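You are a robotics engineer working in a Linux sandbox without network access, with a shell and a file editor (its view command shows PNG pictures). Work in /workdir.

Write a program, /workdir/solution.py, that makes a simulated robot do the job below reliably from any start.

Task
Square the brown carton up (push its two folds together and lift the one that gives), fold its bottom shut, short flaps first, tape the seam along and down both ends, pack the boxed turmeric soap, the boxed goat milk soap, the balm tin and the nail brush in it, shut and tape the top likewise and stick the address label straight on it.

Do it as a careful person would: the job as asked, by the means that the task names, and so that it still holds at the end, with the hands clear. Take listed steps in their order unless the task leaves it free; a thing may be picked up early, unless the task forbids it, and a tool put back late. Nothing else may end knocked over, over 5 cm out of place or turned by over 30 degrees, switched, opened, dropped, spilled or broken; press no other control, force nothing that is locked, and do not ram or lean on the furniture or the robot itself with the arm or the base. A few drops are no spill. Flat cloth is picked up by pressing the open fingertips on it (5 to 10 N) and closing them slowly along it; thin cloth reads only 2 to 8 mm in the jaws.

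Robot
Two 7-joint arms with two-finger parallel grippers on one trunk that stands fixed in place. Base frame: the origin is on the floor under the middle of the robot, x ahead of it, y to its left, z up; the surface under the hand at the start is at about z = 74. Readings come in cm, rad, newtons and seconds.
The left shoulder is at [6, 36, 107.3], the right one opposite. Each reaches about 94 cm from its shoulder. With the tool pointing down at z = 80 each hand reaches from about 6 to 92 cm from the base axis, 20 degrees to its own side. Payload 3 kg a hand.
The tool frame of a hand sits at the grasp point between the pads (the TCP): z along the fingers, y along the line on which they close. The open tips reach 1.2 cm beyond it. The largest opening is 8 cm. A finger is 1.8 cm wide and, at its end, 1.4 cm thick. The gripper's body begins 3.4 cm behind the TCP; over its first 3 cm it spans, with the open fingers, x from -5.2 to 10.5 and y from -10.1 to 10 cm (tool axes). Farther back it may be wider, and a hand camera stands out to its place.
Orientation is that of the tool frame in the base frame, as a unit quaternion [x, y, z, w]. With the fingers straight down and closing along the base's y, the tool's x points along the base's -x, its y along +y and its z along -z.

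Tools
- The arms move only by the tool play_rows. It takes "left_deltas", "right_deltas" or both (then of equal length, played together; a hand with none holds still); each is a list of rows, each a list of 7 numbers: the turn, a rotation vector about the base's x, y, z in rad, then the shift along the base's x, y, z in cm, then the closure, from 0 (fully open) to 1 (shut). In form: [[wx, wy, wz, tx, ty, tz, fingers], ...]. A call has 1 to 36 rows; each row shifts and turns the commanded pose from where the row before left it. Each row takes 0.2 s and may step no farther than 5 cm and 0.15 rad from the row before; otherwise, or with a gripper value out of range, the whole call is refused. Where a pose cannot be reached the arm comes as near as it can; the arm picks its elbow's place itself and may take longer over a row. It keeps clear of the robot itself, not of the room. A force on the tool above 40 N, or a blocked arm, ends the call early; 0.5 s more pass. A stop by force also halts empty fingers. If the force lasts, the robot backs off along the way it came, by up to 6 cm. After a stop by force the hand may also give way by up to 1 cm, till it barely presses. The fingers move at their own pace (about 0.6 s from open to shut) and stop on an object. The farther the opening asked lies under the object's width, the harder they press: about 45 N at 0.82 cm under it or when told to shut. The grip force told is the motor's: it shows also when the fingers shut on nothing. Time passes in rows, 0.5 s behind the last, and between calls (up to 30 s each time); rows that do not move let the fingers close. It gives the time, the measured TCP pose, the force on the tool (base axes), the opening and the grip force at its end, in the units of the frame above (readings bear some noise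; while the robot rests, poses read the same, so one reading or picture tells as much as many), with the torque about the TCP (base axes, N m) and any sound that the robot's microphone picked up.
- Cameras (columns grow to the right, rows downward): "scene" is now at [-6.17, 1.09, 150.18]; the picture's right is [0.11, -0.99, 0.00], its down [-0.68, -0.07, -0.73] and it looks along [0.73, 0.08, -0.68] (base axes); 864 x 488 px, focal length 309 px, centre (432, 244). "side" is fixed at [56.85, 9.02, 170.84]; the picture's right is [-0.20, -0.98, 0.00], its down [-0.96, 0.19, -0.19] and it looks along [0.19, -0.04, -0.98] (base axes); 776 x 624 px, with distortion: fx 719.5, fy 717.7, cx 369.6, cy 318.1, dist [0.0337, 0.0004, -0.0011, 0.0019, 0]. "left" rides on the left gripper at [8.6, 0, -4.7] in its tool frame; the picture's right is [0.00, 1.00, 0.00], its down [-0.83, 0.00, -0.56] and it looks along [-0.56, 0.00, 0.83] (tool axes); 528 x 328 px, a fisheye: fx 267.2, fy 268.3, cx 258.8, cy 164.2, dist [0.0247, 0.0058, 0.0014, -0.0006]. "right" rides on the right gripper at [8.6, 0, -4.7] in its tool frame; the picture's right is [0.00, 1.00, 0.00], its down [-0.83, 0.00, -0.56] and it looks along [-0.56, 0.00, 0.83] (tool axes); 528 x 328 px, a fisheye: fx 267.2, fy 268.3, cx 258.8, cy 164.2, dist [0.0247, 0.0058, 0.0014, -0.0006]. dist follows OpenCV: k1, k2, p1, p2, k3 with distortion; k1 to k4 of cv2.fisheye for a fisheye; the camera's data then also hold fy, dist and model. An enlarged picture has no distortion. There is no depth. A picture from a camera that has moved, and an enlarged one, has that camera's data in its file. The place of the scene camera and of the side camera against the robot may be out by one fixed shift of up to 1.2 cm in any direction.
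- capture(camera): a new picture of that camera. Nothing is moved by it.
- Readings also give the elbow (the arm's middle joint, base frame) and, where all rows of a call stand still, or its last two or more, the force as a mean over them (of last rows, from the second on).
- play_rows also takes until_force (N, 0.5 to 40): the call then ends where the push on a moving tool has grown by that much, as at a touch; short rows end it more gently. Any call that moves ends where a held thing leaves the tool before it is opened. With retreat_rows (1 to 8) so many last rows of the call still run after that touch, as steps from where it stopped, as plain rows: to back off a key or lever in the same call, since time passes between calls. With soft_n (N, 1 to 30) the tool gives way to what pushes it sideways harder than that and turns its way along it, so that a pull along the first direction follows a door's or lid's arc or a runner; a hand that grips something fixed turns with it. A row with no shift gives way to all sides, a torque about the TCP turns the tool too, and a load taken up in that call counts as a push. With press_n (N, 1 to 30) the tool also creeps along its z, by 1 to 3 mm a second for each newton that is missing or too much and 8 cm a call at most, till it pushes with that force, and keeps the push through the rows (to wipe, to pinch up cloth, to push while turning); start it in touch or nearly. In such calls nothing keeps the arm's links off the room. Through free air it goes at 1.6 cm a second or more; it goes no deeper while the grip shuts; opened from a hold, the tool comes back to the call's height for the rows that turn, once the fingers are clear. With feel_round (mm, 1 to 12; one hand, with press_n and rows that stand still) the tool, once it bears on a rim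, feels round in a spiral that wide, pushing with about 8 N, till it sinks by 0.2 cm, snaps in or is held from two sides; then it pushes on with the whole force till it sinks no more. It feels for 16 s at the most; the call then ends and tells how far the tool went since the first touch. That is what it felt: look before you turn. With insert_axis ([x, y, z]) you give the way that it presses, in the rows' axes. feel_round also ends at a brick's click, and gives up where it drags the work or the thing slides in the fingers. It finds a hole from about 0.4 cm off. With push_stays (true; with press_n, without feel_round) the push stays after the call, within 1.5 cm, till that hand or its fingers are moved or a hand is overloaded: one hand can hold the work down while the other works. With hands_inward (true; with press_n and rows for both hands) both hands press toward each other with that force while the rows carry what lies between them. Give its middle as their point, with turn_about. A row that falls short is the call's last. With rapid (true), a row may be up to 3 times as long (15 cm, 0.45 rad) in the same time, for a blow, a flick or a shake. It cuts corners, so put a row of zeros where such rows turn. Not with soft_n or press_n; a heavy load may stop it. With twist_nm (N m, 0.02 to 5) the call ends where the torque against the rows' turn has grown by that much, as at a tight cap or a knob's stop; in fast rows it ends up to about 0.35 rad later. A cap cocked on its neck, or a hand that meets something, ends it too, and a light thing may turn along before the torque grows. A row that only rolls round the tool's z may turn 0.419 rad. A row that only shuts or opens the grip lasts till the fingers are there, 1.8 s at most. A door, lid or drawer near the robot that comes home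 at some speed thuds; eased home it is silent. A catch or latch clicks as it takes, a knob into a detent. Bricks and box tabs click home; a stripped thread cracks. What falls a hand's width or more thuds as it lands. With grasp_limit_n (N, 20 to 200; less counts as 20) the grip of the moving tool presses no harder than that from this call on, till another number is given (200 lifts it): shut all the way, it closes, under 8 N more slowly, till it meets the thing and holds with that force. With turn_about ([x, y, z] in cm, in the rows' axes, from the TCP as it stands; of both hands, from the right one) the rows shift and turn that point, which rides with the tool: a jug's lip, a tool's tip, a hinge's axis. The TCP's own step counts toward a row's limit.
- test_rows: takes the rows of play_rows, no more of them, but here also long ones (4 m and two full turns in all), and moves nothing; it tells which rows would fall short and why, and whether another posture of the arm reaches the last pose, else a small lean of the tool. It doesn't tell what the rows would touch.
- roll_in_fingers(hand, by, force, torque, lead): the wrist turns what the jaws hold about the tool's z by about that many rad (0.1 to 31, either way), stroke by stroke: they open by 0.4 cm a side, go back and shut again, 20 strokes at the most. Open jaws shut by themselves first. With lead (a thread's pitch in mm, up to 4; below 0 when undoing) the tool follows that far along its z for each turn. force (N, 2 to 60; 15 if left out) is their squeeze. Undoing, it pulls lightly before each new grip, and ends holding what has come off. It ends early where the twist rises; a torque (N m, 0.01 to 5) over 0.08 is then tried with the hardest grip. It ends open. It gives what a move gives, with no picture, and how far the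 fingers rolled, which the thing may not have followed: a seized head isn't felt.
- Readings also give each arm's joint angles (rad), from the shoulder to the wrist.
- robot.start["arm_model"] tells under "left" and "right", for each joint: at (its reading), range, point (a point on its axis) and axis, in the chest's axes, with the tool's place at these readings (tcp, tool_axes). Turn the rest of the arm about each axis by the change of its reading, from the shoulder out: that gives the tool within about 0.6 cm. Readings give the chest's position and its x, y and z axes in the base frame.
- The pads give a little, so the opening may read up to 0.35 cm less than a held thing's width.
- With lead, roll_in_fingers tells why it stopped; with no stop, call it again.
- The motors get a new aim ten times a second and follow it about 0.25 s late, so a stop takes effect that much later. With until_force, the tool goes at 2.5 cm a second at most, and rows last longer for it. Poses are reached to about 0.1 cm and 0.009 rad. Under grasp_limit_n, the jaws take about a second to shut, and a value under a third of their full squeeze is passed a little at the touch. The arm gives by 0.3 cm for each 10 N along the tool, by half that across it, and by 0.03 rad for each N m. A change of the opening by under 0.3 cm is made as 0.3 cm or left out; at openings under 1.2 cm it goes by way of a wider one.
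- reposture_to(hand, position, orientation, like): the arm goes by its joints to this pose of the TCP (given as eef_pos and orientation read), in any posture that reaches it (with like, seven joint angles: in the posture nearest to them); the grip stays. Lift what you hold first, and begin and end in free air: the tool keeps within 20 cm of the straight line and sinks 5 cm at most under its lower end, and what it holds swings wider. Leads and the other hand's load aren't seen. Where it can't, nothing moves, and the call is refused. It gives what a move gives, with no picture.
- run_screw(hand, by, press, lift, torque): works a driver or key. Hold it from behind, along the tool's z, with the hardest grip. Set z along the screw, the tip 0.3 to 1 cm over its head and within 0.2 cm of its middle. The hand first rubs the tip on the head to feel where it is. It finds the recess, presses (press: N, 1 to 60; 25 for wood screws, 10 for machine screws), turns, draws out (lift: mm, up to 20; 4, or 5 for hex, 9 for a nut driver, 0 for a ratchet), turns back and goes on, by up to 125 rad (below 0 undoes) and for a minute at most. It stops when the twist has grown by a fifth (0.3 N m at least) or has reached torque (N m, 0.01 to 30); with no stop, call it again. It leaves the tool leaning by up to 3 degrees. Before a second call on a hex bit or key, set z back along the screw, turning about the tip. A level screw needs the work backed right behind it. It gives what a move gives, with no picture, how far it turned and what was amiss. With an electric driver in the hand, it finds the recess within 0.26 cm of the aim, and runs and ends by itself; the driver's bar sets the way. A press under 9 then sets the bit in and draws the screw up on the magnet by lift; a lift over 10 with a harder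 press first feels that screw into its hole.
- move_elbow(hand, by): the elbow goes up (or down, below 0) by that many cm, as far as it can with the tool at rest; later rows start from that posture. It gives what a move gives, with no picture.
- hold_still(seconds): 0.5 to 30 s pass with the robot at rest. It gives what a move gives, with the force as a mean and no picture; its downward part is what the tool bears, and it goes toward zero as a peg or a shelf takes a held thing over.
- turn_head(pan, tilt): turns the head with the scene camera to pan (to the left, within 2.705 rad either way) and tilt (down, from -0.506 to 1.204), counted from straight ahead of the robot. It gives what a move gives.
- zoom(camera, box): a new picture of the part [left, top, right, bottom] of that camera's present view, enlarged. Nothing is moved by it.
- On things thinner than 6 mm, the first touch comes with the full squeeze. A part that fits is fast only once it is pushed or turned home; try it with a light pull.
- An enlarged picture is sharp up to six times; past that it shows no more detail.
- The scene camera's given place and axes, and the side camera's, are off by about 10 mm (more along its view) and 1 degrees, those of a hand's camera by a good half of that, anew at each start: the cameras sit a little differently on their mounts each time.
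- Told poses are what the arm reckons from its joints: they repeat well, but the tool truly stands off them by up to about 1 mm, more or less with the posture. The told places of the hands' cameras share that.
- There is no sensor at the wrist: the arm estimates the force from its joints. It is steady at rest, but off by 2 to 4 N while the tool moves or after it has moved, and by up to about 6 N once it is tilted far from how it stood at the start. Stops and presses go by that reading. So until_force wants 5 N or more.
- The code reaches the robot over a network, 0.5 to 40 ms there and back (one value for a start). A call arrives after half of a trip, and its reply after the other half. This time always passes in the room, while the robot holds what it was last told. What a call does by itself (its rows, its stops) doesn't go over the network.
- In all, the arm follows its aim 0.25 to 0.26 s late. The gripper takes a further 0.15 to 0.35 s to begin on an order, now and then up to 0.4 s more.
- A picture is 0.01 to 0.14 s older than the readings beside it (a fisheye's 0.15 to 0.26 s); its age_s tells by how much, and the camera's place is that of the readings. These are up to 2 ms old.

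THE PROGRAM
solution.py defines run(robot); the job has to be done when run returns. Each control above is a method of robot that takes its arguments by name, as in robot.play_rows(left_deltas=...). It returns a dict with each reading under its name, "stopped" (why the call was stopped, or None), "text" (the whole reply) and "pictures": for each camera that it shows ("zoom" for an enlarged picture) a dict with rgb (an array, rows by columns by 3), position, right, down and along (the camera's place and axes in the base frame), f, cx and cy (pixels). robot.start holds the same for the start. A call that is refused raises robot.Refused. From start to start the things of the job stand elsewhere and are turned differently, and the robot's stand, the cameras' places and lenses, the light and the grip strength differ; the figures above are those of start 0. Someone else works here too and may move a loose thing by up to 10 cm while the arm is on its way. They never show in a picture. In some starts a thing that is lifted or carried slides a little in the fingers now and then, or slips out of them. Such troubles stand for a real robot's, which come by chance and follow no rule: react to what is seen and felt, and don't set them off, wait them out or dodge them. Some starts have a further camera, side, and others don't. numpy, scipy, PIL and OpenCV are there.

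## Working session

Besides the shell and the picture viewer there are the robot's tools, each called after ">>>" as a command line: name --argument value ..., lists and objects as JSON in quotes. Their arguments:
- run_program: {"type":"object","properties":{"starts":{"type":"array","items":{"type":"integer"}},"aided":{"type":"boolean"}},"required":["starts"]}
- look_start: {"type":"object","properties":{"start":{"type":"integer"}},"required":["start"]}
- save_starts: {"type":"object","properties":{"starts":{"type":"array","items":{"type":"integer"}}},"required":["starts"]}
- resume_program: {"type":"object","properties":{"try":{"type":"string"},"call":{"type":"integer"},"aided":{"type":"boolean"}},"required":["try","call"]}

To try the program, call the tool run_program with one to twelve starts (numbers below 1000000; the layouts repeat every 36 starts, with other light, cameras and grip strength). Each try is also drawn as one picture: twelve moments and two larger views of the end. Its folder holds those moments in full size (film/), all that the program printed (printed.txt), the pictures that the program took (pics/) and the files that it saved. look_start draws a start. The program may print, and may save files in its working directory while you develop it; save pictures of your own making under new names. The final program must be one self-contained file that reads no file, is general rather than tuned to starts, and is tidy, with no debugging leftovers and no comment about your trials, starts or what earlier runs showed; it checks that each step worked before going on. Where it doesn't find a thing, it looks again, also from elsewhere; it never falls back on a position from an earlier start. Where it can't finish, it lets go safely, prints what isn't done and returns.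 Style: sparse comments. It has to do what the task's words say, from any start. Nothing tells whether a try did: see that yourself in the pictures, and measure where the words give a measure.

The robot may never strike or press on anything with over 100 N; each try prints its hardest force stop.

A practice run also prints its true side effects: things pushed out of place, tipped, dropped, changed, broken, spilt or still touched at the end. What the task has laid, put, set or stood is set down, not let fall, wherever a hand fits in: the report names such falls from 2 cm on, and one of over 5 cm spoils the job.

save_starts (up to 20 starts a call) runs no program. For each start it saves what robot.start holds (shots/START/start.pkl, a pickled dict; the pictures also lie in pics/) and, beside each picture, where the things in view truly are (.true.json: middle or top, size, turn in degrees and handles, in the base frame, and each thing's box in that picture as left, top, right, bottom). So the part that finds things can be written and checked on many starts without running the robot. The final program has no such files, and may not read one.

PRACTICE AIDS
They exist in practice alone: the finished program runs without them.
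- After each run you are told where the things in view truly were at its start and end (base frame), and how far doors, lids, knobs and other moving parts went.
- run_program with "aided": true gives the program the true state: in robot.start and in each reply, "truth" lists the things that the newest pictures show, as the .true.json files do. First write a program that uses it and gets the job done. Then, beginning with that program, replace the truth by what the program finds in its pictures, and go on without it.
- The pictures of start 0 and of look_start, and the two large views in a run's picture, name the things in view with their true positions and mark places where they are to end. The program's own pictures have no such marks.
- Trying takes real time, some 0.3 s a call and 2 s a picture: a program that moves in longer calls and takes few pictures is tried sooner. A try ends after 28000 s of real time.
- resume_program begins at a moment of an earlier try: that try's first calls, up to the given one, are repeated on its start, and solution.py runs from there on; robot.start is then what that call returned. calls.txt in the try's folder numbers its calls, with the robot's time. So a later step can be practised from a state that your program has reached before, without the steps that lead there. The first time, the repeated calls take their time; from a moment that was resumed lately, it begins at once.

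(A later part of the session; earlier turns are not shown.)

```bash
cd /workdir; cat src/f_job.py
```

```text
    # ---- picking things up

    def lift(self, h, pose, width, squeeze, way_up):
        """Grips the thing under the hand and raises it a little; lets go again if it doesn't come along."""
        arms, (p, R, closure) = self.arms, pose
        if arms.go(**{h: [(p + 4 * Z, R), (p,)]}, speed=1, until_force=12):
            self.taken[h] = self.lost.get(h, pose)
            arms.grip(h, 1, grasp_limit_n=squeeze)
            if arms.holds(h, width):
                with contextlib.suppress(Slipped):
                    arms.go(**{h: way_up}, speed=0.6, turn=0.06)
                if arms.holds(h, width):
                    self.lost.pop(h, None)
                    return True
                if arms.opening(h) > 0.5:
                    arms.go(**{h: [*way_up[::-1], (p, R)]}, speed=0.6, until_force=8)
            arms.release(h, closure)
            del self.taken[h]
        return False

    def put_back(self, h):
        """Sets the taken thing down where it belongs; if it has slipped out, that place is kept in mind."""
        arms, (p, R, closure) = self.arms, self.taken[h]
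        if arms.opening(h) > 0.5:
            above = at_height(p, np.clip(arms.pose[h][0][2], p[2] + 10, 99))
            arms.go(**{h: [(above, R if h == 'left' else sideways(R)), (p + 10 * Z,)]}, speed=2.5)
            arms.go(**{h: (p + 2 * Z, R)}, speed=0.8)
            arms.go(**{h: (p + 0.05 * Z,)}, speed=0.5, until_force=10)
        else:
            self.lost[h] = self.taken[h]
        arms.release(h, closure)
        del self.taken[h]
        arms.rise(TABLE + 22, h)

    # ---- taping

    def take_gun(self):
        arms = self.arms
        for _ in range(5):
            gun = self.search_with('right', 'tape gun', at_height(self.mats['right'], 77), 170, locate_gun)
            arms.go(right=(at_height(gun, 84.4), tilted(-heading(gun[2])), 0.2))
            seen, share = fit(gun_solids, gun, (1, 1, 5), arms.look('right'), 'red', FINE)
            if share > 0.5 and np.linalg.norm(seen[:2] - gun[:2]) < 1:
                p, R = at_height(seen, 77.4), tilted(-heading(seen[2]))
                way_up = [(p + up * Z, sideways(R, lean)) for up, lean in ((0.4, 0), (1.8, 20), (2.9, 40), (8, 40))]
                if self.lift('right', (p, R, 0.2), HANDLE, 200, way_up):
                    return
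            arms.rise(TABLE + 18, 'right')
        raise Failed('the tape gun cannot be taken')

    def fetch_gun(self):
        """Carries the gun low to the carton's side, sets it upright and sees how it sits in the fingers."""
        arms = self.arms
        for _ in range(4):
            self.slip = np.zeros(3)
            self.take_gun()
            low = TABLE + 5 - self.box.top()[2]
            arms.go(right=[self.gun_at(15, low, 55, -17), self.gun_at(15, low, 90, -13.5)], speed=2)
            self.find_box()
            p, R = arms.measured('right')
            arms.go_towards(viewing(p + 4 * Z, unit(self.box.v - self.box.u), -40, 26))
            self.slip, share = locate_held_gun(arms.look('left'), p, R)
            if arms.holds('right', HANDLE) and share > 0.5 and (np.abs(self.slip) < (1.2, 0.8, 9)).all():
                return
            self.put_back('right')
        raise Failed('the tape gun does not stay in the fingers')

    def gun_at(self, along, up, slope, across=0):
        """The right hand's pose with the gun's roller there and its handle raised by slope."""
        box = self.box
        nose, face = box.u * cos(slope) - Z * sin(slope), box.u * sin(slope) + Z * cos(slope)
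        return allowing_for(self.slip, box.top(along, across, up) - 17.6 * nose + 3.45 * face, frame(box.v, -nose))

    def meet_wall(self, side, start, up, slope):
        """Feels with the roller for the far (1) or near (-1) wall; gives where it bears on it."""
        arms, twists = self.arms, []
        for along in np.arange(start, start - 2.6, -0.25):
            arms.go(right=self.gun_at(side * along, up, slope), speed=0.3)
            twists.append(side * (0.05 * arms.force('right') @ self.box.u - arms.torque('right') @ self.box.v))
            if twists[-1] - min(twists) > 0.48:
                return side * along
        raise Failed('the tape gun does not meet the wall')

    def tape_wall(self, side, start, heights, slope):
        """Presses the tape on at one height after the other, harder till more is heard to come off the roll."""
        arms = self.arms
        arms.heard.clear()
        wall = self.meet_wall(side, start, heights[0], slope)
        for count, up in enumerate(heights, 1):
            for run_up, depth, speed in ((0.1, 0.45, 0.5), (0.1, 0.85, 0.5), (0.1, 1.25, 0.5), (1, 1.25, 2.3)):
                if arms.heard['rip'] < count:
                    arms.go(right=[self.gun_at(wall + side * gap, up, slope) for gap in (run_up, -depth)], speed=speed)
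        return wall - 0.4 * side

    def roll(self, path, up, idle):
        """Rolls along the seam and keeps the push near 10 N; gives the height that it has come to."""
        for along, slope in path:
            self.arms.go(right=self.gun_at(along, up, slope), speed=0.7)
            if not HANDLE - 0.45 < self.arms.opening('right') < HANDLE + 0.12:
                raise Failed('the tape gun catches on the carton')
            up += np.clip(0.02 * (self.arms.force('right')[2] - idle - 10), -0.2, 0.3)
        return up

    def lay_strip(self):
        """Rolls up the far wall, along the seam and down the near wall, while the left hand holds the flaps."""
        arms, box, gun = self.arms, self.box, self.gun_at

        def astride(up):
            R = rot(box.v, -35) @ tilted(-box.u)
            return box.top(-3, 0, up) - R @ vec(0.9, 0, TIP), R, 0

        def aside(along, across, up):
            R = frame(-box.v * cos(55) - Z * sin(55), box.v * sin(55) - Z * cos(55))
            return box.top(along, across, up) - R @ vec(0.9, 0, TIP), R, 0.5

        arms.go(astride(8))
        arms.go(astride(-1.2), speed=0.6)
        arms.go(right=gun(15, -4.3, 102), speed=1.5)
        idle, snug = arms.force('right')[2], arms.opening('right')
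        far = self.tape_wall(1, 13.7, (-4.3, -2.8, -1.1), 102)
        # Jaws that were pried apart have let the gun slide down a little.
        sag = np.clip(10 * (arms.opening('right') - snug), 0, 1.2)
        corner = ((0.5, -0.2, 102), (0.5, 0.8, 98), (-0.5, 1.3, 92), (-1.5, 1.3, 86))
        arms.go(right=[gun(far + ahead, up + sag, slope) for ahead, up, slope in corner], speed=0.4)
        for up in np.arange(1 + sag, -0.2, -0.15):
            arms.go(right=gun(far - 1.5, up, 86), speed=0.3)
            if arms.force('right')[2] - idle > 6:
                break
        up = self.roll(((9, 86), (7.8, 86), (6.5, 86)), up, idle)
        arms.go(astride(2), speed=0.7)
        arms.go([(astride(4)[0] + 6 * box.v - box.u,), aside(-2, 11, 4), aside(0, 5.8, 1.5)])
        arms.go(aside(0, 5.8, -0.8), speed=0.5)
        up = self.roll(((5.5, 86), (2, 82), (-2, 76), (-6, 68), (-9.5, 61)), up, idle) - 0.75
        corner = ((-10.8, 0.8, 62), (-11.9, 1, 58), (-12.8, 0.3, 45), (-13.3, -1, 28))
        arms.go(right=[gun(along, up + height, slope) for along, height, slope in corner], speed=0.6, turn=0.08)
        near = self.tape_wall(-1, 13, (-1, -2.3, -4.2), 28)
        arms.heard.clear()
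        for slope in (42, 47, 51, 54, 57, 60):
            arms.go(right=gun(near, -4.2, slope), speed=0.5, turn=0.06)
            if 'snap' in arms.heard:
                break
        arms.go(right=gun(-16, -4.2, slope), speed=0.6)
        p, R = gun(-16, -2, slope)
        arms.go([aside(0, 7, 3), aside(-3, 16, 10)], (p - 14 * box.v + 5 * box.u, R), speed=2)
        arms.go(right=(vec(64, -36, 88), sideways(tilted(-X))), speed=2.5)

    def tape(self):
        arms = self.arms
        if not self.strip_laid:
            self.fetch_gun()
            self.lay_strip()
            self.strip_laid = True
            self.put_back('right')
        box = self.box
        arms.go_towards(viewing(box.top(-11, 0, -3), -box.u, -25, 24), viewing(box.top(11.3, 0, -3), rot(Z, -50) @ box.u, -12, 19))
        near, far = arms.look(*HANDS)
        self.circle_round()
        box.short_flaps[:] = 90
        box = self.find_box((None, None, 90, 90))
        self.strip_laid = False
        down = np.linspace(1, 3.6, 7)
        if min(box.long_flaps) < 65 or not taped([near, far, *self.views], box, np.arange(-10, 11), 0):
            raise Failed('the seam is not taped shut')
        if not (taped([near], box, -11.3, down) and taped([far], box, 11.3, down)):
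            raise Failed('the tape does not reach down both ends')
        box.long_flaps[:] = 90

    # ---- packing

    def find_good(self, name):
        """Also renews the places of the goods that stand round it."""
        def locate(*where):
            found = {other: locate_good(other, *where) for other in GOODS if other not in self.packed}
            self.goods.update({other: x for other, (x, share) in found.items() if share > SEEN})
            return found[name]
        return self.search_with('left', name, at_height(self.mats['left'], MAT + 2), 200, locate)

    def round_about(self, name):
        """What stands round one of the goods: the label feeder, the carton, the wall and the other goods."""
        blocks = [(self.feeder, 12, 11.8, FEEDER), (self.box.x, 25, 29, self.box.height + 10), (vec(60, 72, 0), 80, 40, 200)]
        return blocks + [(x, GOODS[other].length, GOODS[other].width, MAT + GOODS[other].height)
                         for other, x in self.goods.items() if other not in {name} | self.packed]

    def grasp(self, name, x, tilt):
        """The way of taking one of the goods that leaves the hand most room, and that room."""
        good, obstacles = GOODS[name], self.round_about(name)
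        opening = min(good.width + 2.2, 8)

        def option(yaw, lean):
            R = rot(heading(yaw), lean) @ tilted(heading(yaw), tilt)
            lowest = np.abs(R[2]) @ vec(0.9, opening / 2 + 1.4, TIP)
            pose = at_height(x, x[3] + max(good.height - good.depth, lowest + 0.2)), R, 1 - opening / 8
            room = min(clearance(hand_points(*pose), obstacles), 1.5)
            return room - 0.07 * abs(lean), pose, room

        yaws = range(0, 300, 15) if name == 'balm tin' else [yaw for yaw in x[2] + np.arange(-180, 361, 180) if -10 < yaw < 300]
        return max((option(yaw, lean) for yaw in yaws for lean in (0, 10, -10)), key=lambda result: result[0])[1:]

    def drag_clear(self, name, x, tilt):
        """Draws one of the goods by its top to a place on the mat where the fingers fit round it."""
        arms, good, mat = self.arms, GOODS[name], self.mats['left']
        rim = at_height(x, MAT) + good.shape[:, :2] @ rot(Z, -x[2])[:2]

        def worth(shift):
            overhang = np.abs((at_height(x, 0) + shift - at_height(mat, 0)) @ rot(Z, mat[2]))[:2] + 2.5 - np.divide(MATS['left'], 2)
            overlap = -clearance(np.vstack([rim + shift / 2, rim + shift]), self.round_about(name))
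            room = self.grasp(name, x + np.r_[shift[:2], 0, 0], tilt)[1]
            return room - 0.15 * np.linalg.norm(shift) - 2 * max(*overhang, overlap, 0)

        shift = max((far * heading(way) for far in (2, 3.5, 5, 7) for way in range(0, 360, 30)), key=worth)
        _, R, _ = self.grasp(name, x + np.r_[shift[:2], 0, 0], tilt)[0]
        p = at_height(x, x[3] + good.height + np.abs(R[2]) @ vec(0.9, 1.4, TIP))
        arms.go([(p + 13 * Z, R, 1), (p + Z,)])
        arms.go([(p - 0.7 * Z,), (p - 0.7 * Z + shift,)], speed=0.4)

    def take_good(self, name, tilt):
        arms, good = self.arms, GOODS[name]
        for _ in range(6):
            x = self.find_good(name)
            (p, R, closure), room = self.grasp(name, x, tilt)
            if room < 0.1:
                self.drag_clear(name, x, tilt)
            else:
                arms.go([(p + 14 * Z, R, closure), (p + 7 * Z,)])
                seen, share = fit(good.solids, x, (0.6, 0.6, 5, 0.2), arms.look('left'), good.tone, FINE)
                still_there = share > 0.4 and np.linalg.norm(seen[:2] - x[:2]) < 1
                if still_there and self.lift('left', (p, R, closure), good.width, 20, [(p + 4 * Z,)]):
                    return
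            arms.rise(TABLE + 20, 'left')
        raise Failed(f'the {name} cannot be taken')

    def stow(self, name, across, base, tilt):
        """Sets the held thing down in the carton; False if it has slipped or doesn't get down there."""
        arms, good = self.arms, GOODS[name]
        arms.rise(95.5, 'left')
        arms.go((at_height(self.box.top(0, across), 95.5), tilted(np.sign(across) * self.box.v, tilt)))
        x, share = locate_standing(arms.look(*HANDS), [self.box.x], UPRIGHT)
        if share > SEEN:
            self.box = Carton(x, UPRIGHT)
        if not arms.holds('left', good.width):
            return False
        p = at_height(self.box.top(0, across), base + good.height - good.depth)
        arms.go((at_height(p, 89), tilted(np.sign(across) * self.box.v, tilt)), speed=2)
        arms.go((p,), speed=1, until_force=8)
        if arms.pose['left'][0][2] > p[2] + 1.5:
            arms.rise(98, 'left')
            return False
        if 'soap' in name:
            arms.go((arms.pose['left'][0] - 1.2 * self.box.v,), speed=0.4)
        arms.release('left', self.taken.pop('left')[2])
        self.packed.add(name)
        arms.go([(arms.pose['left'][0] + 4 * Z,), (at_height(p, 98),)], speed=1.5)
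        return True

    def pack(self):
        """Stacks the soaps and the brush against the right wall and stands the tin beside them."""
        arms = self.arms
        arms.go_towards(PARKED['left'], viewing(self.box.top(), -self.box.v, -20, 38))
        arms.raise_elbow()
        label = self.find_label()
        self.feeder = label[:3] + np.r_[2.6 * heading(label[2])[:2], 0]
        for name, across, base, tilt in PACKING:
            for _ in range(4):
                if name not in self.packed:
                    self.take_good(name, tilt)
                    if not self.stow(name, across, base, tilt):
                        self.put_back('left')
            if name not in self.packed:
                raise Failed(f'the {name} does not go in')
        arms.grip('left', 0, grasp_limit_n=200)
        self.find_box()

    # ---- labelling

    def find_label(self):
        middle = vec(self.mats['left'][0] + 18, self.mats['left'][1] - 7, FEEDER)
        return self.search_with('left', 'label', middle, 180, locate_label)

    @staticmethod
    def pinching(tip, ahead, slope, closure=1):
        """A hand's pose for holding a sheet by its faces, the fingers pointing ahead and down by slope."""
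        R = frame(ahead * cos(slope) - Z * sin(slope), np.cross(ahead, Z))
        return tip - TIP * R[:, 2], R, closure

    def peel_label(self):
        arms = self.arms
        arms.go(right=PARKED['right'])
        x = self.find_label()

        def peeling(ahead, up, closure=1):
            return self.pinching(at_height(x, FEEDER + up) + (ahead - LABEL[0] / 2) * heading(x[2]), heading(x[2]), 44, closure)

        arms.go([peeling(-4, 8, 0.6), peeling(-2, 0.2, 0.6)])
        arms.go(peeling(1.55, 0.2, 0.6), speed=0.7)
        arms.go([peeling(1.55, 0.2, 0.8)] * 3 + [peeling(1.9, 1.3, 0.8)], speed=0.4)
        arms.go(peeling(2, 1.7))
        arms.grip('left', 1)
        self.label = 'held'
        arms.go([peeling(*point) for point in ((2.7, 4), (3, 7), (2, 10), (-4, 14))], speed=0.8)

    def take_label(self):
        """Brings the label over the carton and sees how it sits in the fingers."""
        arms = self.arms
        for _ in range(3):
            if not self.label:
                self.peel_label()
            box = self.find_box()
            watching = viewing(box.top(2.6, ASIDE, 11), rot(Z, -55) @ box.u, -20, 25)
            arms.go(self.pinching(box.top(-1, ASIDE, 14), box.u, 40), watching[:2] + (1,), speed=2)
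            self.slip, share = locate_held_label(arms.look('right'), *arms.measured('left'))
            if share > 0.5:
                return
            self.label = None
        raise Failed('the label does not come off its feeder')

    def pressing(self, along, up, lean=0, across=ASIDE):
        box = self.box
        R = frame(lean * (0.5 * box.v - 0.2 * box.u) - Z, box.u)
        return box.top(along, across, up + 0.7) - TIP * R[:, 2], R, 1

    def lay_label(self):
        """Lays the label on the left half of the top; the right hand pins its end while the left lets go."""
        arms, box, pressing = self.arms, self.box, self.pressing

        def laying(along, up, slope):
            return allowing_for(self.slip, *self.pinching(box.top(along, ASIDE, up), box.u, slope)[:2])

        arms.go(right=(box.top(8, -14, 14), tilted(box.u)))
        arms.go([laying(*point) for point in ((-1, 8, 45), (-1.5, 6.5, 45), (-3, 4, 47), (-3.6, 2.05, 47))], speed=0.6)
        self.label = 'laid'
        arms.go(right=[pressing(8, 8, 1, -4), pressing(4.2, 3, 1)])
        arms.go(right=pressing(4.2, -0.7, 1), speed=0.5)
        p, R, _ = arms.pose['left']
        apart = R[:, 1] * np.sign(R[2, 1])
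        arms.go([(p + apart / 2, R, 0.87), (p + apart, R, 0.75)], speed=0.3)
        arms.go((p + apart - 5 * box.u + 0.5 * Z,), speed=0.4)
        arms.go((p + 8 * (Z + box.v - box.u),))

    def stick_label(self):
        arms, pressing = self.arms, self.pressing
        if self.label != 'laid':
            self.take_label()
            self.lay_label()
        arms.go(PARKED['left'], pressing(4.2, 2, 1))
        for along in (2, 0, -2.2, -4.4):
            arms.go(right=[pressing(along, 2), pressing(along, 0.5)], speed=1)
            arms.go(right=[pressing(along, -1.1)] * 3 + [pressing(along, 2)], speed=0.5)
        arms.rise(self.box.height + 20)

    def check_label(self):
        box = self.find_box()
        x, share = locate_label(self.views, box.top(0, ASIDE), 4, box.top()[2])
        if share < 0.5 or abs(wrap(x[2] - box.x[2], 180)) > 6:
            raise Failed('the label is not seen lying straight on the top')


def run(robot):
    job = Job(robot)
    steps = [('survey the table', job.survey),
             ('open the folds', job.open_folds),
             ('square the carton up', job.square),
             ('stand it on end', job.stand_up),
             ("fold the bottom's short flaps", job.fold_short_flaps),
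             ("fold the bottom's long flaps", job.fold_long_flaps),
             ('tape the bottom', job.tape),
             ('turn the carton over', job.turn_over),
             ('spread the top flaps', job.spread_flaps),
             ('pack the goods', job.pack),
             ("fold the top's short flaps", job.fold_short_flaps),
             ("fold the top's long flaps", job.fold_long_flaps),
             ('tape the top', job.tape),
             ('stick the label on', job.stick_label),
             ('check the label', job.check_label)]
    for i, (_, step) in enumerate(steps):
        try:
            job.attempt(step)
        except Failed as trouble:
            print(f'Stopped: {trouble}. Not done: {"; ".join(name for name, _ in steps[i:])}.')
            return
    print('The carton is packed, taped and labelled.')
```

```bash
cd /workdir; cat src/a_base.py src/c_robot.py
```

```text
"""Erects a carton, tapes its bottom, packs it, tapes its top and labels it (cm, degrees, newtons)."""
import collections
import contextlib
import itertools

import cv2
import numpy as np
from scipy.spatial.transform import Rotation

X, Y, Z = np.eye(3)
HANDS = ('left', 'right')
SIDE = {'left': 1, 'right': -1}
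TABLE, MAT = 74.0, 74.5
TIP = 1.2
CAMERA = np.array([8.6, 0, -4.7])
CAMERA_AXIS = np.array([-0.562, 0, 0.827])


class Failed(Exception):
    pass


class OutOfReach(Failed):
    pass


class Slipped(Failed):
    pass


def vec(*values):
    return np.array(values, float)


def unit(v):
    return np.asarray(v, float) / np.linalg.norm(v)


def sin(deg):
    return np.sin(np.radians(deg))


def cos(deg):
    return np.cos(np.radians(deg))


def heading(deg):
    return vec(cos(deg), sin(deg), 0)


def rot(axis, deg):
    return Rotation.from_rotvec(unit(axis) * np.radians(deg)).as_matrix()


def at_height(p, z):
    return vec(p[0], p[1], z)


def wrap(deg, period=360):
    return (deg + period / 2) % period - period / 2


def frame(z, x):
    """Tool axes with the fingers along z and the camera towards x."""
    z = unit(z)
    x = unit(x - z * (z @ x))
    return np.column_stack([x, np.cross(z, x), z])


def tilted(d, tilt=0):
    """Fingers down, camera towards d, the camera's side raised by tilt."""
    return frame(d * sin(tilt) - Z * cos(tilt), d * cos(tilt) + Z * sin(tilt))


def viewing(target, d, tilt, distance):
    """Tool pose whose camera has the target in the middle of its picture."""
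    R = tilted(d, tilt)
    return target - R @ (CAMERA + distance * CAMERA_AXIS), R, 0


def clasping(middle, yaw, half, pitch=0, slope=9):
    """Both hands' fingertips on either side of a point, turned by pitch about the line between them."""
    down = heading(yaw) * sin(pitch) - Z * cos(pitch)
    poses = {}
    for h in HANDS:
        out = SIDE[h] * heading(yaw + 90)
        R = frame(down * sin(slope) - out * cos(slope), -out * sin(slope) - down * cos(slope))
        poses[h] = middle + half * out - R @ vec(0.9, 0, TIP), R, 0.55
    return poses


def both(poses):
    return {h: [pose[h] for pose in poses] for h in HANDS}


# ---------------------------------------------------------------- motion

def attitude(h, R):
    """A hand's lean from the vertical and the heading of its camera, unwrapped to the wrist's range (rad)."""
    axis = np.cross(-Z, R[:, 2])
    lean = axis / np.sinc(np.arccos(np.clip(-R[2, 2], -1, 1)) / np.pi)
    x = Rotation.from_rotvec(-lean).apply(R[:, 0])
    middle = 130 - 60 * SIDE[h] * R[1, 2]
    return np.r_[lean, np.radians(wrap(SIDE[h] * np.degrees(np.arctan2(x[1], x[0])) - middle) + middle)]


def axes(h, attitude):
    return Rotation.from_rotvec(attitude[:3]).as_matrix() @ tilted(heading(SIDE[h] * np.degrees(attitude[3])))


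class Arms:
    """Drives both hands through waypoints (position, axes, closure) and keeps the commanded poses."""

    def __init__(self, robot):
        self.robot, self.reply = robot, robot.start
        self.pose, self.eyes, self.heard = {}, {}, collections.Counter()
        for h in HANDS:
            self.pose[h] = (*self.measured(h), 1 - min(self.opening(h), 8) / 8)

    def measured(self, h):
        return np.array(self.reply[h + '_eef_pos']), Rotation.from_quat(self.reply[h + '_orientation']).as_matrix()

    def opening(self, h):
        return self.reply[h + '_width']

    def force(self, h):
        return np.array(self.reply[h + '_force'])

    def torque(self, h):
        return np.array(self.reply[h + '_ft_torque'])

    def resync(self):
        self.pose = {h: (*self.measured(h), self.pose[h][2]) for h in HANDS}

    def go(self, left=None, right=None, speed=3.0, turn=0.148, **options):
        """Speed and turn are per row. A waypoint may leave parts out. False if a touch ended the move."""
        paths = {h: [path] if isinstance(path, tuple) else path
                 for h, path in zip(HANDS, (left, right)) if path is not None}
        now = {h: self.pose[h] for h in paths}
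        steps = []
        for i in range(max(map(len, paths.values()))):
            goal, begin, change = {}, {}, {}
            for h, path in paths.items():
                given = path[min(i, len(path) - 1)] + (None, None)
                goal[h] = tuple(old if new is None else new for old, new in zip(now[h], given))
                begin[h] = attitude(h, now[h][1])
                change[h] = attitude(h, goal[h][1]) - begin[h]
            need = max(max(np.linalg.norm(goal[h][0] - now[h][0]) / speed,
                           (np.linalg.norm(change[h][:3]) + abs(change[h][3])) / turn) for h in paths)
            count = max(1, int(np.ceil(need - 1e-6)))
            for share in np.arange(1, count + 1) / count:
                steps.append({h: (now[h][0] + share * (goal[h][0] - now[h][0]),
                                  axes(h, begin[h] + share * change[h]), goal[h][2]) for h in paths})
            now = goal
        swinging = 'left' in paths and speed >= 2
        while steps:
            count = int(np.clip((47 - self.reply['left_elbow'][1]) / 2, 3, 36)) if swinging else 36
            if not self.play(steps[:count], options):
                return False
            if swinging and self.reply['left_elbow'][1] > 41:
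                self.raise_elbow()
            steps = steps[count:]
        return True

    def play(self, steps, options):
        rows = {h + '_deltas': [] for h in steps[0]}
        for step in steps:
            for h, (p, R, closure) in step.items():
                spin = Rotation.from_matrix(R @ self.pose[h][1].T).as_rotvec()
                rows[h + '_deltas'].append([float(x) for x in (*spin, *(p - self.pose[h][0]), closure)])
                self.pose[h] = p, R, closure
        self.reply = self.robot.play_rows(**rows, **options)
        for line in self.reply['text'].splitlines():
            if line.startswith('heard:'):
                self.heard.update(sound.strip() for sound in line[6:].split(','))
        stop = self.reply['stopped'] or ''
        if not stop and 'out of reach' not in self.reply['text']:
            return True
        self.resync()
        if not stop or 'the other arm' in stop:
            raise OutOfReach('a place is out of reach')
        if 'left the tool' in stop:
            raise Slipped('a thing slipped out of the fingers')
        if 'passed its limit' in stop or 'blocked' in stop:
            raise Failed('a hand met something in its way')
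        return False

    def go_towards(self, *paths, **options):
        with contextlib.suppress(OutOfReach):
            self.go(*paths, **options)

    def rise(self, z, *hands):
        low = {h: (at_height(self.pose[h][0], z),) for h in hands or HANDS if self.pose[h][0][2] < z - 0.5}
        if low:
            self.go_towards(**low)

    def reposture(self, h, p, R, like):
        self.reply = self.robot.reposture_to(hand=h, position=p.tolist(), like=like,
                                             orientation=Rotation.from_matrix(R).as_quat().tolist())
        self.resync()

    def raise_elbow(self):
        """Keeps the left elbow off the wall beside the table."""
        self.reply = self.robot.move_elbow(hand='left', by=15)

    def grip(self, h, closure, **options):
        return self.go(**{h: (None, None, closure)}, **options)

    def release(self, h, closure):
        self.go(**{h: [(None, None, closure)] * 5})

    def holds(self, h, width):
        return abs(self.opening(h) - width) < 0.45

    def wait(self, seconds):
        self.reply = self.robot.hold_still(seconds=seconds)

    def look(self, *hands):
        """Pictures from these hands. Both hands are free then, so their commanded poses are rid of drift."""
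        self.wait(0.5)
        self.resync()
        views = []
        for h in hands:
            shot = self.robot.capture(camera=h)['pictures'][h]
            if h not in self.eyes:
                self.eyes[h] = Eye(shot)
            views.append(View(self.eyes[h], shot, self.opening(h)))
        return views
```

```bash
cd /workdir; cat src/b_vision.py src/d_models.py
```

```text
# ---------------------------------------------------------------- vision

FOCAL, WIDE, HIGH = 267.0, 720, 400
MIDDLE = np.array([WIDE / 2, HIGH / 2])
CORNERS = np.array(list(itertools.product((0, 1), repeat=3)), float)


def ramp(x, low, high):
    return np.clip((x - low) / (high - low), 0, 1)


TONES = {
    'brown': lambda r, b, light: ramp(r - b, 0.15, 0.5) * ramp(r, -0.1, 0.1),
    'cream': lambda r, b, light: ramp(r - b, 0.0, 0.35) * ramp(r, -0.15, 0.0) * ramp(b + 2 * r, -0.4, -0.2),
    'green': lambda r, b, light: ramp(-r, 0.1, 0.4),
    'red': lambda r, b, light: ramp(r, 0.3, 0.65),
    'yellow': lambda r, b, light: ramp(-b - r, 0.2, 0.6) * ramp(r, -0.1, 0.0),
    'white': lambda r, b, light: light - 2 * np.maximum(np.abs(r) - 0.12, 0) - 2 * np.maximum(np.abs(b) - 0.15, 0),
}


class Eye:
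    """A hand camera: its lens, its colour cast and the error of its mount."""

    def __init__(self, shot):
        x, y = (np.mgrid[:HIGH, :WIDE][::-1] - MIDDLE[:, None, None]) / FOCAL
        r = np.maximum(np.hypot(x, y), 1e-9)
        t = np.arctan(r)
        scale = t * np.polyval([*shot['dist'][::-1], 1], t * t) / r
        self.u = (shot['cx'] + shot['f'] * x * scale).astype(np.float32)
        self.v = (shot['cy'] + shot['fy'] * y * scale).astype(np.float32)
        rows, columns = shot['rgb'].shape[:2]
        self.inside = (self.u > 1) & (self.u < columns - 2) & (self.v > 1) & (self.v < rows - 2)
        self.mount = np.zeros(6)
        self.cast = None


class View:
    """One picture of a hand camera, freed of distortion and colour cast."""

    def __init__(self, eye, shot, opening):
        self.eye = eye
        self.told = np.array(shot['position']), np.column_stack([shot[k] for k in ('right', 'down', 'along')])
        self.rgb = cv2.remap(shot['rgb'].astype(np.float32), eye.u, eye.v, cv2.INTER_LINEAR)
        logs = np.log(cv2.GaussianBlur(self.rgb, (0, 0), 0.8) + 8)
        chroma = logs[..., ::2] - logs[..., 1:2]
        self.valid = eye.inside & ~self.fingers(opening)
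        if eye.cast is None:
            eye.cast = np.median(chroma[self.valid & (np.abs(chroma).max(2) < 0.25)], axis=0)
        self.channels = (*np.moveaxis(chroma - eye.cast, 2, 0), logs[..., 1])
        self.tones = {}

    @staticmethod
    def fingers(opening):
        axes = np.column_stack([Y, np.cross(CAMERA_AXIS, Y), CAMERA_AXIS])
        mask = np.zeros((HIGH, WIDE), np.uint8)
        for s in (1, -1):
            finger = vec(-1.7, s * (opening / 2 - 0.6), -2) + CORNERS * vec(3.4, s * 3.2, 3.9)
            q = (finger - CAMERA) @ axes
            cv2.fillConvexPoly(mask, cv2.convexHull((MIDDLE + FOCAL * q[:, :2] / q[:, 2:]).astype(np.int32)), 1)
        return mask > 0

    def tone(self, name):
        if name not in self.tones:
            self.tones[name] = TONES[name](*self.channels).astype(np.float32)
        return self.tones[name]

    def project(self, points):
        p, R = self.told
        mount = self.eye.mount
        q = (points - p - R @ mount[:3]) @ R @ Rotation.from_rotvec(np.radians(mount[3:])).as_matrix()
        return MIDDLE + FOCAL * q[..., :2] / np.maximum(q[..., 2:], 1.0)

    def sample(self, image, pixels):
        """Values of an image at these pixels, NaN where nothing can be seen."""
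        pixels = pixels.astype(np.float32)
        image = np.where(self.valid, image, np.nan).astype(np.float32)
        return cv2.remap(image, pixels[..., 0], pixels[..., 1], cv2.INTER_LINEAR, borderValue=np.nan)

    def mask(self, solids):
        mask = np.zeros((HIGH, WIDE), np.uint8)
        for solid in solids:
            cv2.fillConvexPoly(mask, cv2.convexHull((16 * self.project(solid)).astype(np.int32)), 1, shift=4)
        return mask

    def outline(self, solids):
        """Points on the silhouette of convex solids: corner numbers, shares between them, pixels, normals."""
        parts, first = [], 0
        for solid in solids:
            q = self.project(solid)
            hull = cv2.convexHull(q.astype(np.float32), returnPoints=False)[:, 0]
            for i, j in zip(hull, np.roll(hull, -1)):
                step = q[j] - q[i]
                length = np.linalg.norm(step)
                if length < 2:
                    continue
                count = int(min(length, 600) / 5) + 1
                t = (np.arange(count) + 0.5) / count
                normal = vec(step[1], -step[0]) / length
                parts.append(np.column_stack([np.full(count, first + i), np.full(count, first + j), t,
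                                              q[i] + t[:, None] * step, np.tile(normal, (count, 1))]))
            first += len(solid)
        rows = np.vstack(parts or [np.zeros((1, 7))])
        beyond = rows[:, 3:5] + np.array([2.0, 4.0])[:, None, None] * rows[:, 5:7]
        rows = rows[(self.sample(self.mask(solids), beyond) < 0.3).all(0)]
        return rows[:, :2].astype(int), rows[:, 2:3], rows[:, 3:5], rows[:, 5:7]

    def edge_offsets(self, tone, pixels, normals, reach):
        """How far along each normal the tone ends, and how clearly."""
        steps = np.arange(-reach - 3, reach + 4)
        profile = self.sample(self.tone(tone), pixels[:, None] + steps[:, None] * normals[:, None])
        windows = np.lib.stride_tricks.sliding_window_view(profile, 7, axis=1)
        drop = np.nan_to_num(windows @ vec(0.25, 0.35, 0.4, 0, -0.4, -0.35, -0.25))
        best = np.argmax(drop * (1 - 0.4 * np.abs(steps[3:-3]) / reach), axis=1)
        offset = best - reach
        for _ in range(2):
            across = (pixels[:, None] + (offset[:, None] + np.arange(-3, 4))[..., None] * normals[:, None]).astype(np.float32)
            change = np.diff(cv2.remap(self.rgb, across[..., 0], across[..., 1], cv2.INTER_LINEAR), axis=1)
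            slope = np.maximum((change * change.sum(1, keepdims=True)).sum(2), 0) ** 2 + 1e-9
            offset = offset + slope @ (np.arange(6) - 2.5) / slope.sum(1)
        return offset, drop[np.arange(len(best)), best]


def block(origin, a, b, c):
    return origin + CORNERS @ np.array([a, b, c])


def slab(pose, length, width, low, high):
    a, b = heading(pose[2]) * length, heading(pose[2] + 90) * width
    return block(at_height(pose, low) - (a + b) / 2, a, b, (high - low) * Z)


def disc(centre, radius, low, high):
    return np.array([at_height(centre + radius * heading(a), z) for a in range(0, 360, 15) for z in (low, high)])


def fit(model, guess, spread, views, tone, reaches=(20, 12, 7, 4, 3), eye=None):
    """Moves the model's outline onto the edges of a tone. Gives its parameters and the share that matched.

    With an eye, that camera's mount is estimated as well."""
    count = len(guess)
    prior = np.r_[guess, np.zeros(6 if eye else 0)].astype(float)
    spread = np.r_[spread, [0.6] * (6 if eye else 0)]
    x = np.r_[guess, eye.mount if eye else []].astype(float)

    def corners(x):
        if eye:
            eye.mount = x[count:]
        return model(x[:count])

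    def misfit(x):
        points = np.vstack(corners(x))
        errors = []
        for view, ends, t, edge, normals in found:
            q = view.project(points)
            errors.append(((q[ends[:, 0]] * (1 - t) + q[ends[:, 1]] * t - edge) * normals).sum(1))
        return np.concatenate(errors)

    for reach in reaches:
        solids, found, clear = corners(x), [], []
        for view in views:
            ends, t, pixels, normals = view.outline(solids)
            if len(pixels):
                offset, drop = view.edge_offsets(tone, pixels, normals, reach)
                found.append((view, ends, t, pixels + offset[:, None] * normals, normals))
                clear.append(drop > 0.25)
        if not found:
            return x[:count], 0.0
        clear = np.concatenate(clear)
        for scale in (reach / 2, reach / 3, reach / 4):
            error = misfit(x)
            J = np.column_stack([(misfit(x + d) - error) / 0.01 for d in 0.01 * np.eye(len(x))])
            weight = clear / (1 + (error / scale) ** 2) / (4 * scale) ** 2
            x = x - np.linalg.solve(J.T @ (weight[:, None] * J) + np.diag(spread ** -2.0),
                                    J.T @ (weight * error) + (x - prior) / spread ** 2)
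    return x[:count], float(np.mean(clear & (np.abs(misfit(x)) < 2)))


def plan_view(views, tone, heights, middle, radius, cell):
    """The least of a tone that any view shows above each place at these heights; also gives the places."""
    steps = np.arange(-radius, radius, cell)
    places = np.stack(np.broadcast_arrays(middle[0] + steps[:, None], middle[1] + steps, 0.0), -1)
    layers = [view.sample(view.tone(tone), view.project(places + z * Z)) for view in views for z in heights]
    return np.fmin.reduce(layers), places


def rectangle(length, width):
    """Points round a rectangle, each with its outward normal."""
    shares = np.linspace(-0.38, 0.38, 5)
    return np.array([row for s in (1, -1) for t in shares
                     for row in ([s * length / 2, t * width, s, 0], [t * length, s * width / 2, 0, s])])


def circle(radius):
    return np.array([[radius * cos(a), radius * sin(a), cos(a), sin(a)] for a in range(0, 360, 18)])


def spot(views, tone, shape, heights, middle, radius, yaws=range(-90, 90, 4), gap=0.5):
    """Where a tone best fills a shape and ends at its rim: pose, and the share of the rim that agrees."""
    cell = gap / 2
    margin = int((np.linalg.norm(shape[:, :2], axis=1).max() + gap) / cell) + 2
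    plan, places = plan_view(views, tone, heights, middle, radius + margin * cell, cell)
    size = len(plan) - 2 * margin
    best = None, -1
    for yaw in yaws:
        turned = shape.reshape(-1, 2, 2) @ rot(Z, -yaw)[:2, :2]
        score = 0
        for point, normal in turned:
            inner, outer = (plan[i:i + size, j:j + size] for i, j in
                            (np.rint((point + s * gap * normal) / cell).astype(int) + margin for s in (-1, 1)))
            contrast = np.nan_to_num(inner - outer, nan=0.1)
            score = score + np.clip(contrast, -0.3, 0.3) / 0.3 + 0.02 * contrast
        i, j = np.unravel_index(np.argmax(score), score.shape)
        if score[i, j] / len(shape) > best[1]:
            best = vec(*places[i + margin, j + margin, :2], yaw), score[i, j] / len(shape)
    return best


# ---------------------------------------------------------------- the things

LONG, SHORT, TALL, FLAP, CARD = 22.0, 15.0, 9.6, 7.6, 0.35
BOTTOM_UP, UPRIGHT = TABLE + TALL / 2 + FLAP, TABLE + TALL / 2 + 0.2
MATS = {'left': (24, 19), 'right': (33, 19)}
LABEL, FEEDER, HANDLE = (11.4, 7.6), 81.5, 2.2
FINE = (8, 5, 3, 3)


def carton_solids(middle, a, b, c, angle, *ends):
    """Walls round the axis c, the long ones along a. Each end gives its flaps' inward angles (+a, -a, +b, -b)."""
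    d = b * sin(angle) - a * cos(angle)
    n = a * sin(angle) + b * cos(angle)
    walls = [(s * LONG / 2 * a, SHORT * d, s * n, TALL / 2 - CARD) for s in (1, -1)]
    walls += [(s * SHORT / 2 * d, LONG * a, s * b, TALL / 2) for s in (1, -1)]
    solids = []
    for i, (centre, along, out, hinge) in enumerate(walls):
        solids.append(block(middle + centre - along / 2 - hinge * c, along, CARD * out, 2 * hinge * c))
        for s, flaps in zip((1, -1), ends):
            reach, face = s * c * cos(flaps[i]) - out * sin(flaps[i]), out * cos(flaps[i]) + s * c * sin(flaps[i])
            root = middle + centre - 0.49 * along + s * hinge * c + CARD / 2 * (out - face)
            solids.append(block(root, 0.98 * along, FLAP * reach, CARD * face))
    return solids


def lying_solids(x):
    """From the middle of the lowest wall, the heading of the sleeve's axis and the opening angle."""
    c, a = heading(x[2]), heading(x[2] + 90)
    middle = at_height(x, TABLE + CARD) + SHORT / 2 * (Z * sin(x[3]) - a * cos(x[3]))
    return carton_solids(middle, a, Z, c, x[3], [0] * 4, [0] * 4)


def standing_solids(x, height):
    """From the middle, the heading of the long walls, the corner angle and the upper flaps' angles."""
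    lower = [0 if height == BOTTOM_UP else 90] * 4
    return carton_solids(at_height(x, height), heading(x[2]), heading(x[2] + 90), Z, x[3], x[4:8], lower)


def gun_solids(x):
    """The red parts, from the grip point on the handle."""
    p, a, b = at_height(x, 0), heading(x[2]), heading(x[2] + 90)
    return [slab([*(p - 5.3 * a)[:2], x[2]], 12.9, 2.16, 76.2, 78.8), disc(p + 7.1 * a + 2.7 * b, 3.8, 80, 80.06)]


def in_hand(corners, slip, p, R):
    """A solid between the fingers, slid along the tool's x and z and turned about its y."""
    return [p + (corners @ rot(Y, slip[2]).T + vec(slip[0], 0, slip[1])) @ R.T]


def sideways(R, lean=40):
    """The right hand leant over, so that the gun's heavy head turns it less in the fingers."""
    return R @ rot(X, -lean)


def allowing_for(slip, p, R):
    """The pose that puts a thing which has slid in the fingers where this pose would have put it."""
    R = R @ rot(Y, -slip[2])
    return p - R @ vec(slip[0], 0, slip[1]), R


Good = collections.namedtuple('Good', 'tone length width height depth shape solids')
GOODS = {
    'turmeric soap': Good('yellow', 8, 5.6, 2.6, 0.6, rectangle(8, 5.6), lambda x: [slab(x, 8, 5.6, x[3], x[3] + 2.6)]),
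    'goat milk soap': Good('white', 8, 5.6, 2.6, 0.6, rectangle(8, 5.6), lambda x: [slab(x, 8, 5.6, x[3], x[3] + 2.6)]),
    'balm tin': Good('white', 5.3, 5.3, 2.6, 0.2, circle(2.3), lambda x: [disc(at_height(x, 0), 2.33, x[3] + 2.6, x[3] + 2.62)]),
    'nail brush': Good('cream', 9, 3.6, 2.9, 0.6, rectangle(9, 3.4),
                       lambda x: [slab(x, 9.1, 3.5, x[3], x[3] + 1.3), slab(x, 8.4, 3.1, x[3] + 1.3, x[3] + 2.9)]),
}


def best_fit(model, guesses, spread, views, tone, reaches=(20, 12, 7, 4, 3)):
    """The first guess that leads to a good fit, or else the best of them."""
    best = None, -1
    for guess in guesses:
        best = max(best, fit(model, guess, spread, views, tone, reaches), key=lambda result: result[1])
        if best[1] > 0.8:
            break
    return best


def locate_lying(views, middle, angles):
    """The carton on its side, opened by about one of these angles."""
    def guesses():
        for angle in angles:
            yield [*middle, angle]
        for angle in angles:
            over = SHORT * cos(angle)
            pose, _ = spot(views, 'brown', rectangle(24.4, LONG + over), [TABLE + 0.6 + 0.7 * SHORT * sin(angle)],
                           middle, 20, range(-60, 61, 4), 1.2)
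            yield [*(pose[:2] + over / 2 * heading(pose[2] + 90)[:2]), pose[2], angle]
    return best_fit(lying_solids, guesses(), (2, 2, 6, 12), views, 'brown')


def locate_standing(views, guesses, height):
    def best(guesses):
        return max((fit(lambda x: standing_solids(x, height), guess, (2, 2, 6, 2, 20, 20, 20, 20), views, 'brown')
                    for guess in guesses), key=lambda result: result[1])

    x, share = best(guesses)
    if share > 0.8:
        return x, share
    pose, _ = spot(views, 'brown', rectangle(LONG + 1, SHORT + 1), [TABLE + 0.5, height + 4], x, 14, gap=1.2)
    others = [x + change * vec(0, 0, 0, 0, 1, 1, 1, 1) for change in (-20, 20)]
    others += [np.r_[place, guess[3:]] for place in (x[:3], pose) for guess in guesses]
    return max((x, share), best(others), key=lambda result: result[1])


def locate_gun(views, middle, radius):
    core, _ = spot(views, 'red', circle(3.8), [80], middle, radius, [0])
    guesses = [[*(core - 7.1 * heading(a) - 2.7 * heading(a + 90))[:2], a] for a in range(-90, 91, 5)]
    bars = np.array([at_height(x, 78.8) + np.linspace(-10.7, 0.3, 12)[:, None] * heading(x[2]) for x in guesses])
    filled = np.nansum([view.sample(view.tone('red'), view.project(bars)) for view in views], (0, 2))
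    return fit(gun_solids, guesses[np.argmax(filled)], (1, 1, 6), views, 'red', (12, 7, 4, 3))


def locate_held_gun(views, p, R):
    handle = block(vec(-1.15, -1.08, -1.3), 12.9 * X, 2.16 * Y, 2.6 * Z)
    return best_fit(lambda x: in_hand(handle, x, p, R), ([0, 0, 0], [-1, 0, 0], [0, 0, 15]), (1, 1, 10), views, 'red')


def locate_good(name, views, middle, radius):
    """Place and heading of one of the goods, and the height that it stands on."""
    good = GOODS[name]
    heights = [MAT + good.height] + [MAT + 0.5] * (good.tone == 'cream')
    pose, share = spot(views, good.tone, good.shape, heights, middle, radius, range(0, 180, 6))
    x, matched = fit(good.solids, [*pose, MAT], (0.6, 0.6, 6, 0.3), views, good.tone, FINE)
    return x, min(share, matched + 0.3)


def locate_label(views, middle, radius, height=FEEDER):
    pose, share = spot(views, 'white', rectangle(*LABEL), [height], middle, radius, range(-72, 73, 4))
    x, matched = fit(lambda x: [slab(x, *LABEL, x[3] - 0.02, x[3])], [*pose, height], (1, 1, 5, 0.1), views, 'white', FINE)
    return x, min(share, matched + 0.3)


def locate_held_label(views, p, R):
    """Its slip in the fingers, and by how much it droops."""
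    sheet = block(vec(-LABEL[1] / 2, 0, -0.8), LABEL[1] * X, 0.02 * Y, LABEL[0] * Z)
    guesses = [[0, 0, twist, droop] for twist in (0, 10, -10) for droop in (0, 12, -12)]
    return best_fit(lambda x: in_hand(sheet @ rot(X, x[3]).T, x, p, R), guesses, (0.3, 0.7, 8, 10), views, 'white')


def tape_contrast(views, box, along, down):
    """By how much these places on the carton's middle line are redder, and shinier, than the card on both sides."""
    points = np.array([[[box.top(a, across, -d) for across in band] for band in ((-1, 0, 1), (3.6, 4.4, 5.2), (-3.6, -4.4, -5.2))]
                       for a, d in np.broadcast(along, down)])
    contrast = np.zeros((2, len(points)))
    for view in views:
        r, b, light = view.channels
        for i, image in enumerate((r - b, light)):
            bands = view.sample(image, view.project(points.reshape(-1, 3, 3))).mean(1).reshape(-1, 3)
            contrast[i] = np.fmax(contrast[i], bands[:, 0] - np.fmax(bands[:, 1], bands[:, 2]))
    return contrast


def taped(*places):
    return np.mean(tape_contrast(*places).max(0) > 0.12) > 0.85


def table_edge(views):
    """The front edge's x: the line in the table's plane where all views see a step in brightness."""
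    xs = np.arange(44, 62, 0.2)
    places = np.stack(np.broadcast_arrays(xs[:, None], np.arange(-40, 40.0), TABLE), -1)
    steps = []
    for view in views:
        pixels = view.project(places)
        light = view.sample(view.channels[2], pixels)
        plain = view.sample(view.tone('green') + view.tone('brown'), pixels) < 0.3
        steps.append(np.where(plain[3:] & plain[:-3], np.minimum(np.abs(light[3:] - light[:-3]), 0.3), np.nan))
    return xs[np.argmax(np.nansum(steps, (0, 2)) / (np.isfinite(steps).sum((0, 2)) + 20))] + 0.3


class Carton:
    """The standing carton: u points along it, away from the robot, and v to the left."""

    def __init__(self, x, height):
        self.x, self.height = np.array(x, float), height
        self.middle, self.u, self.v = at_height(x, height), heading(x[2]), heading(x[2] + 90)
        self.short_flaps, self.long_flaps = self.x[4:6], self.x[6:8]

    def top(self, along=0, across=0, up=0):
        return self.middle + along * self.u + across * self.v + (TALL / 2 + 0.2 + up) * Z


def hand_points(p, R, closure):
    out = 4 * (1 - closure) + 1.4
    points = [(x, s * y, z) for s in (1, -1) for x in (-0.9, 0.9) for y, z in ((out, TIP), (out + 1, -2))]
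    points += [(x, y, z) for x in (-3.1, 3.1) for y in np.linspace(-10.2, 10.2, 11) for z in (-3.7, -10)]
    points += [(x, y, -4.5) for x in (-5.2, 8, 10.5) for y in (-2.2, 0, 2.2)]
    return p + np.array(points) @ R.T


def clearance(points, obstacles):
    """Least gap between points and upright blocks (pose, length, width, top)."""
    gaps = []
    for x, length, width, top in obstacles:
        local = (points - at_height(x, top)) @ rot(Z, x[2])
        gaps.append(np.max([np.abs(local[:, 0]) - length / 2, np.abs(local[:, 1]) - width / 2, local[:, 2]], 0).min())
    return min(gaps)
```

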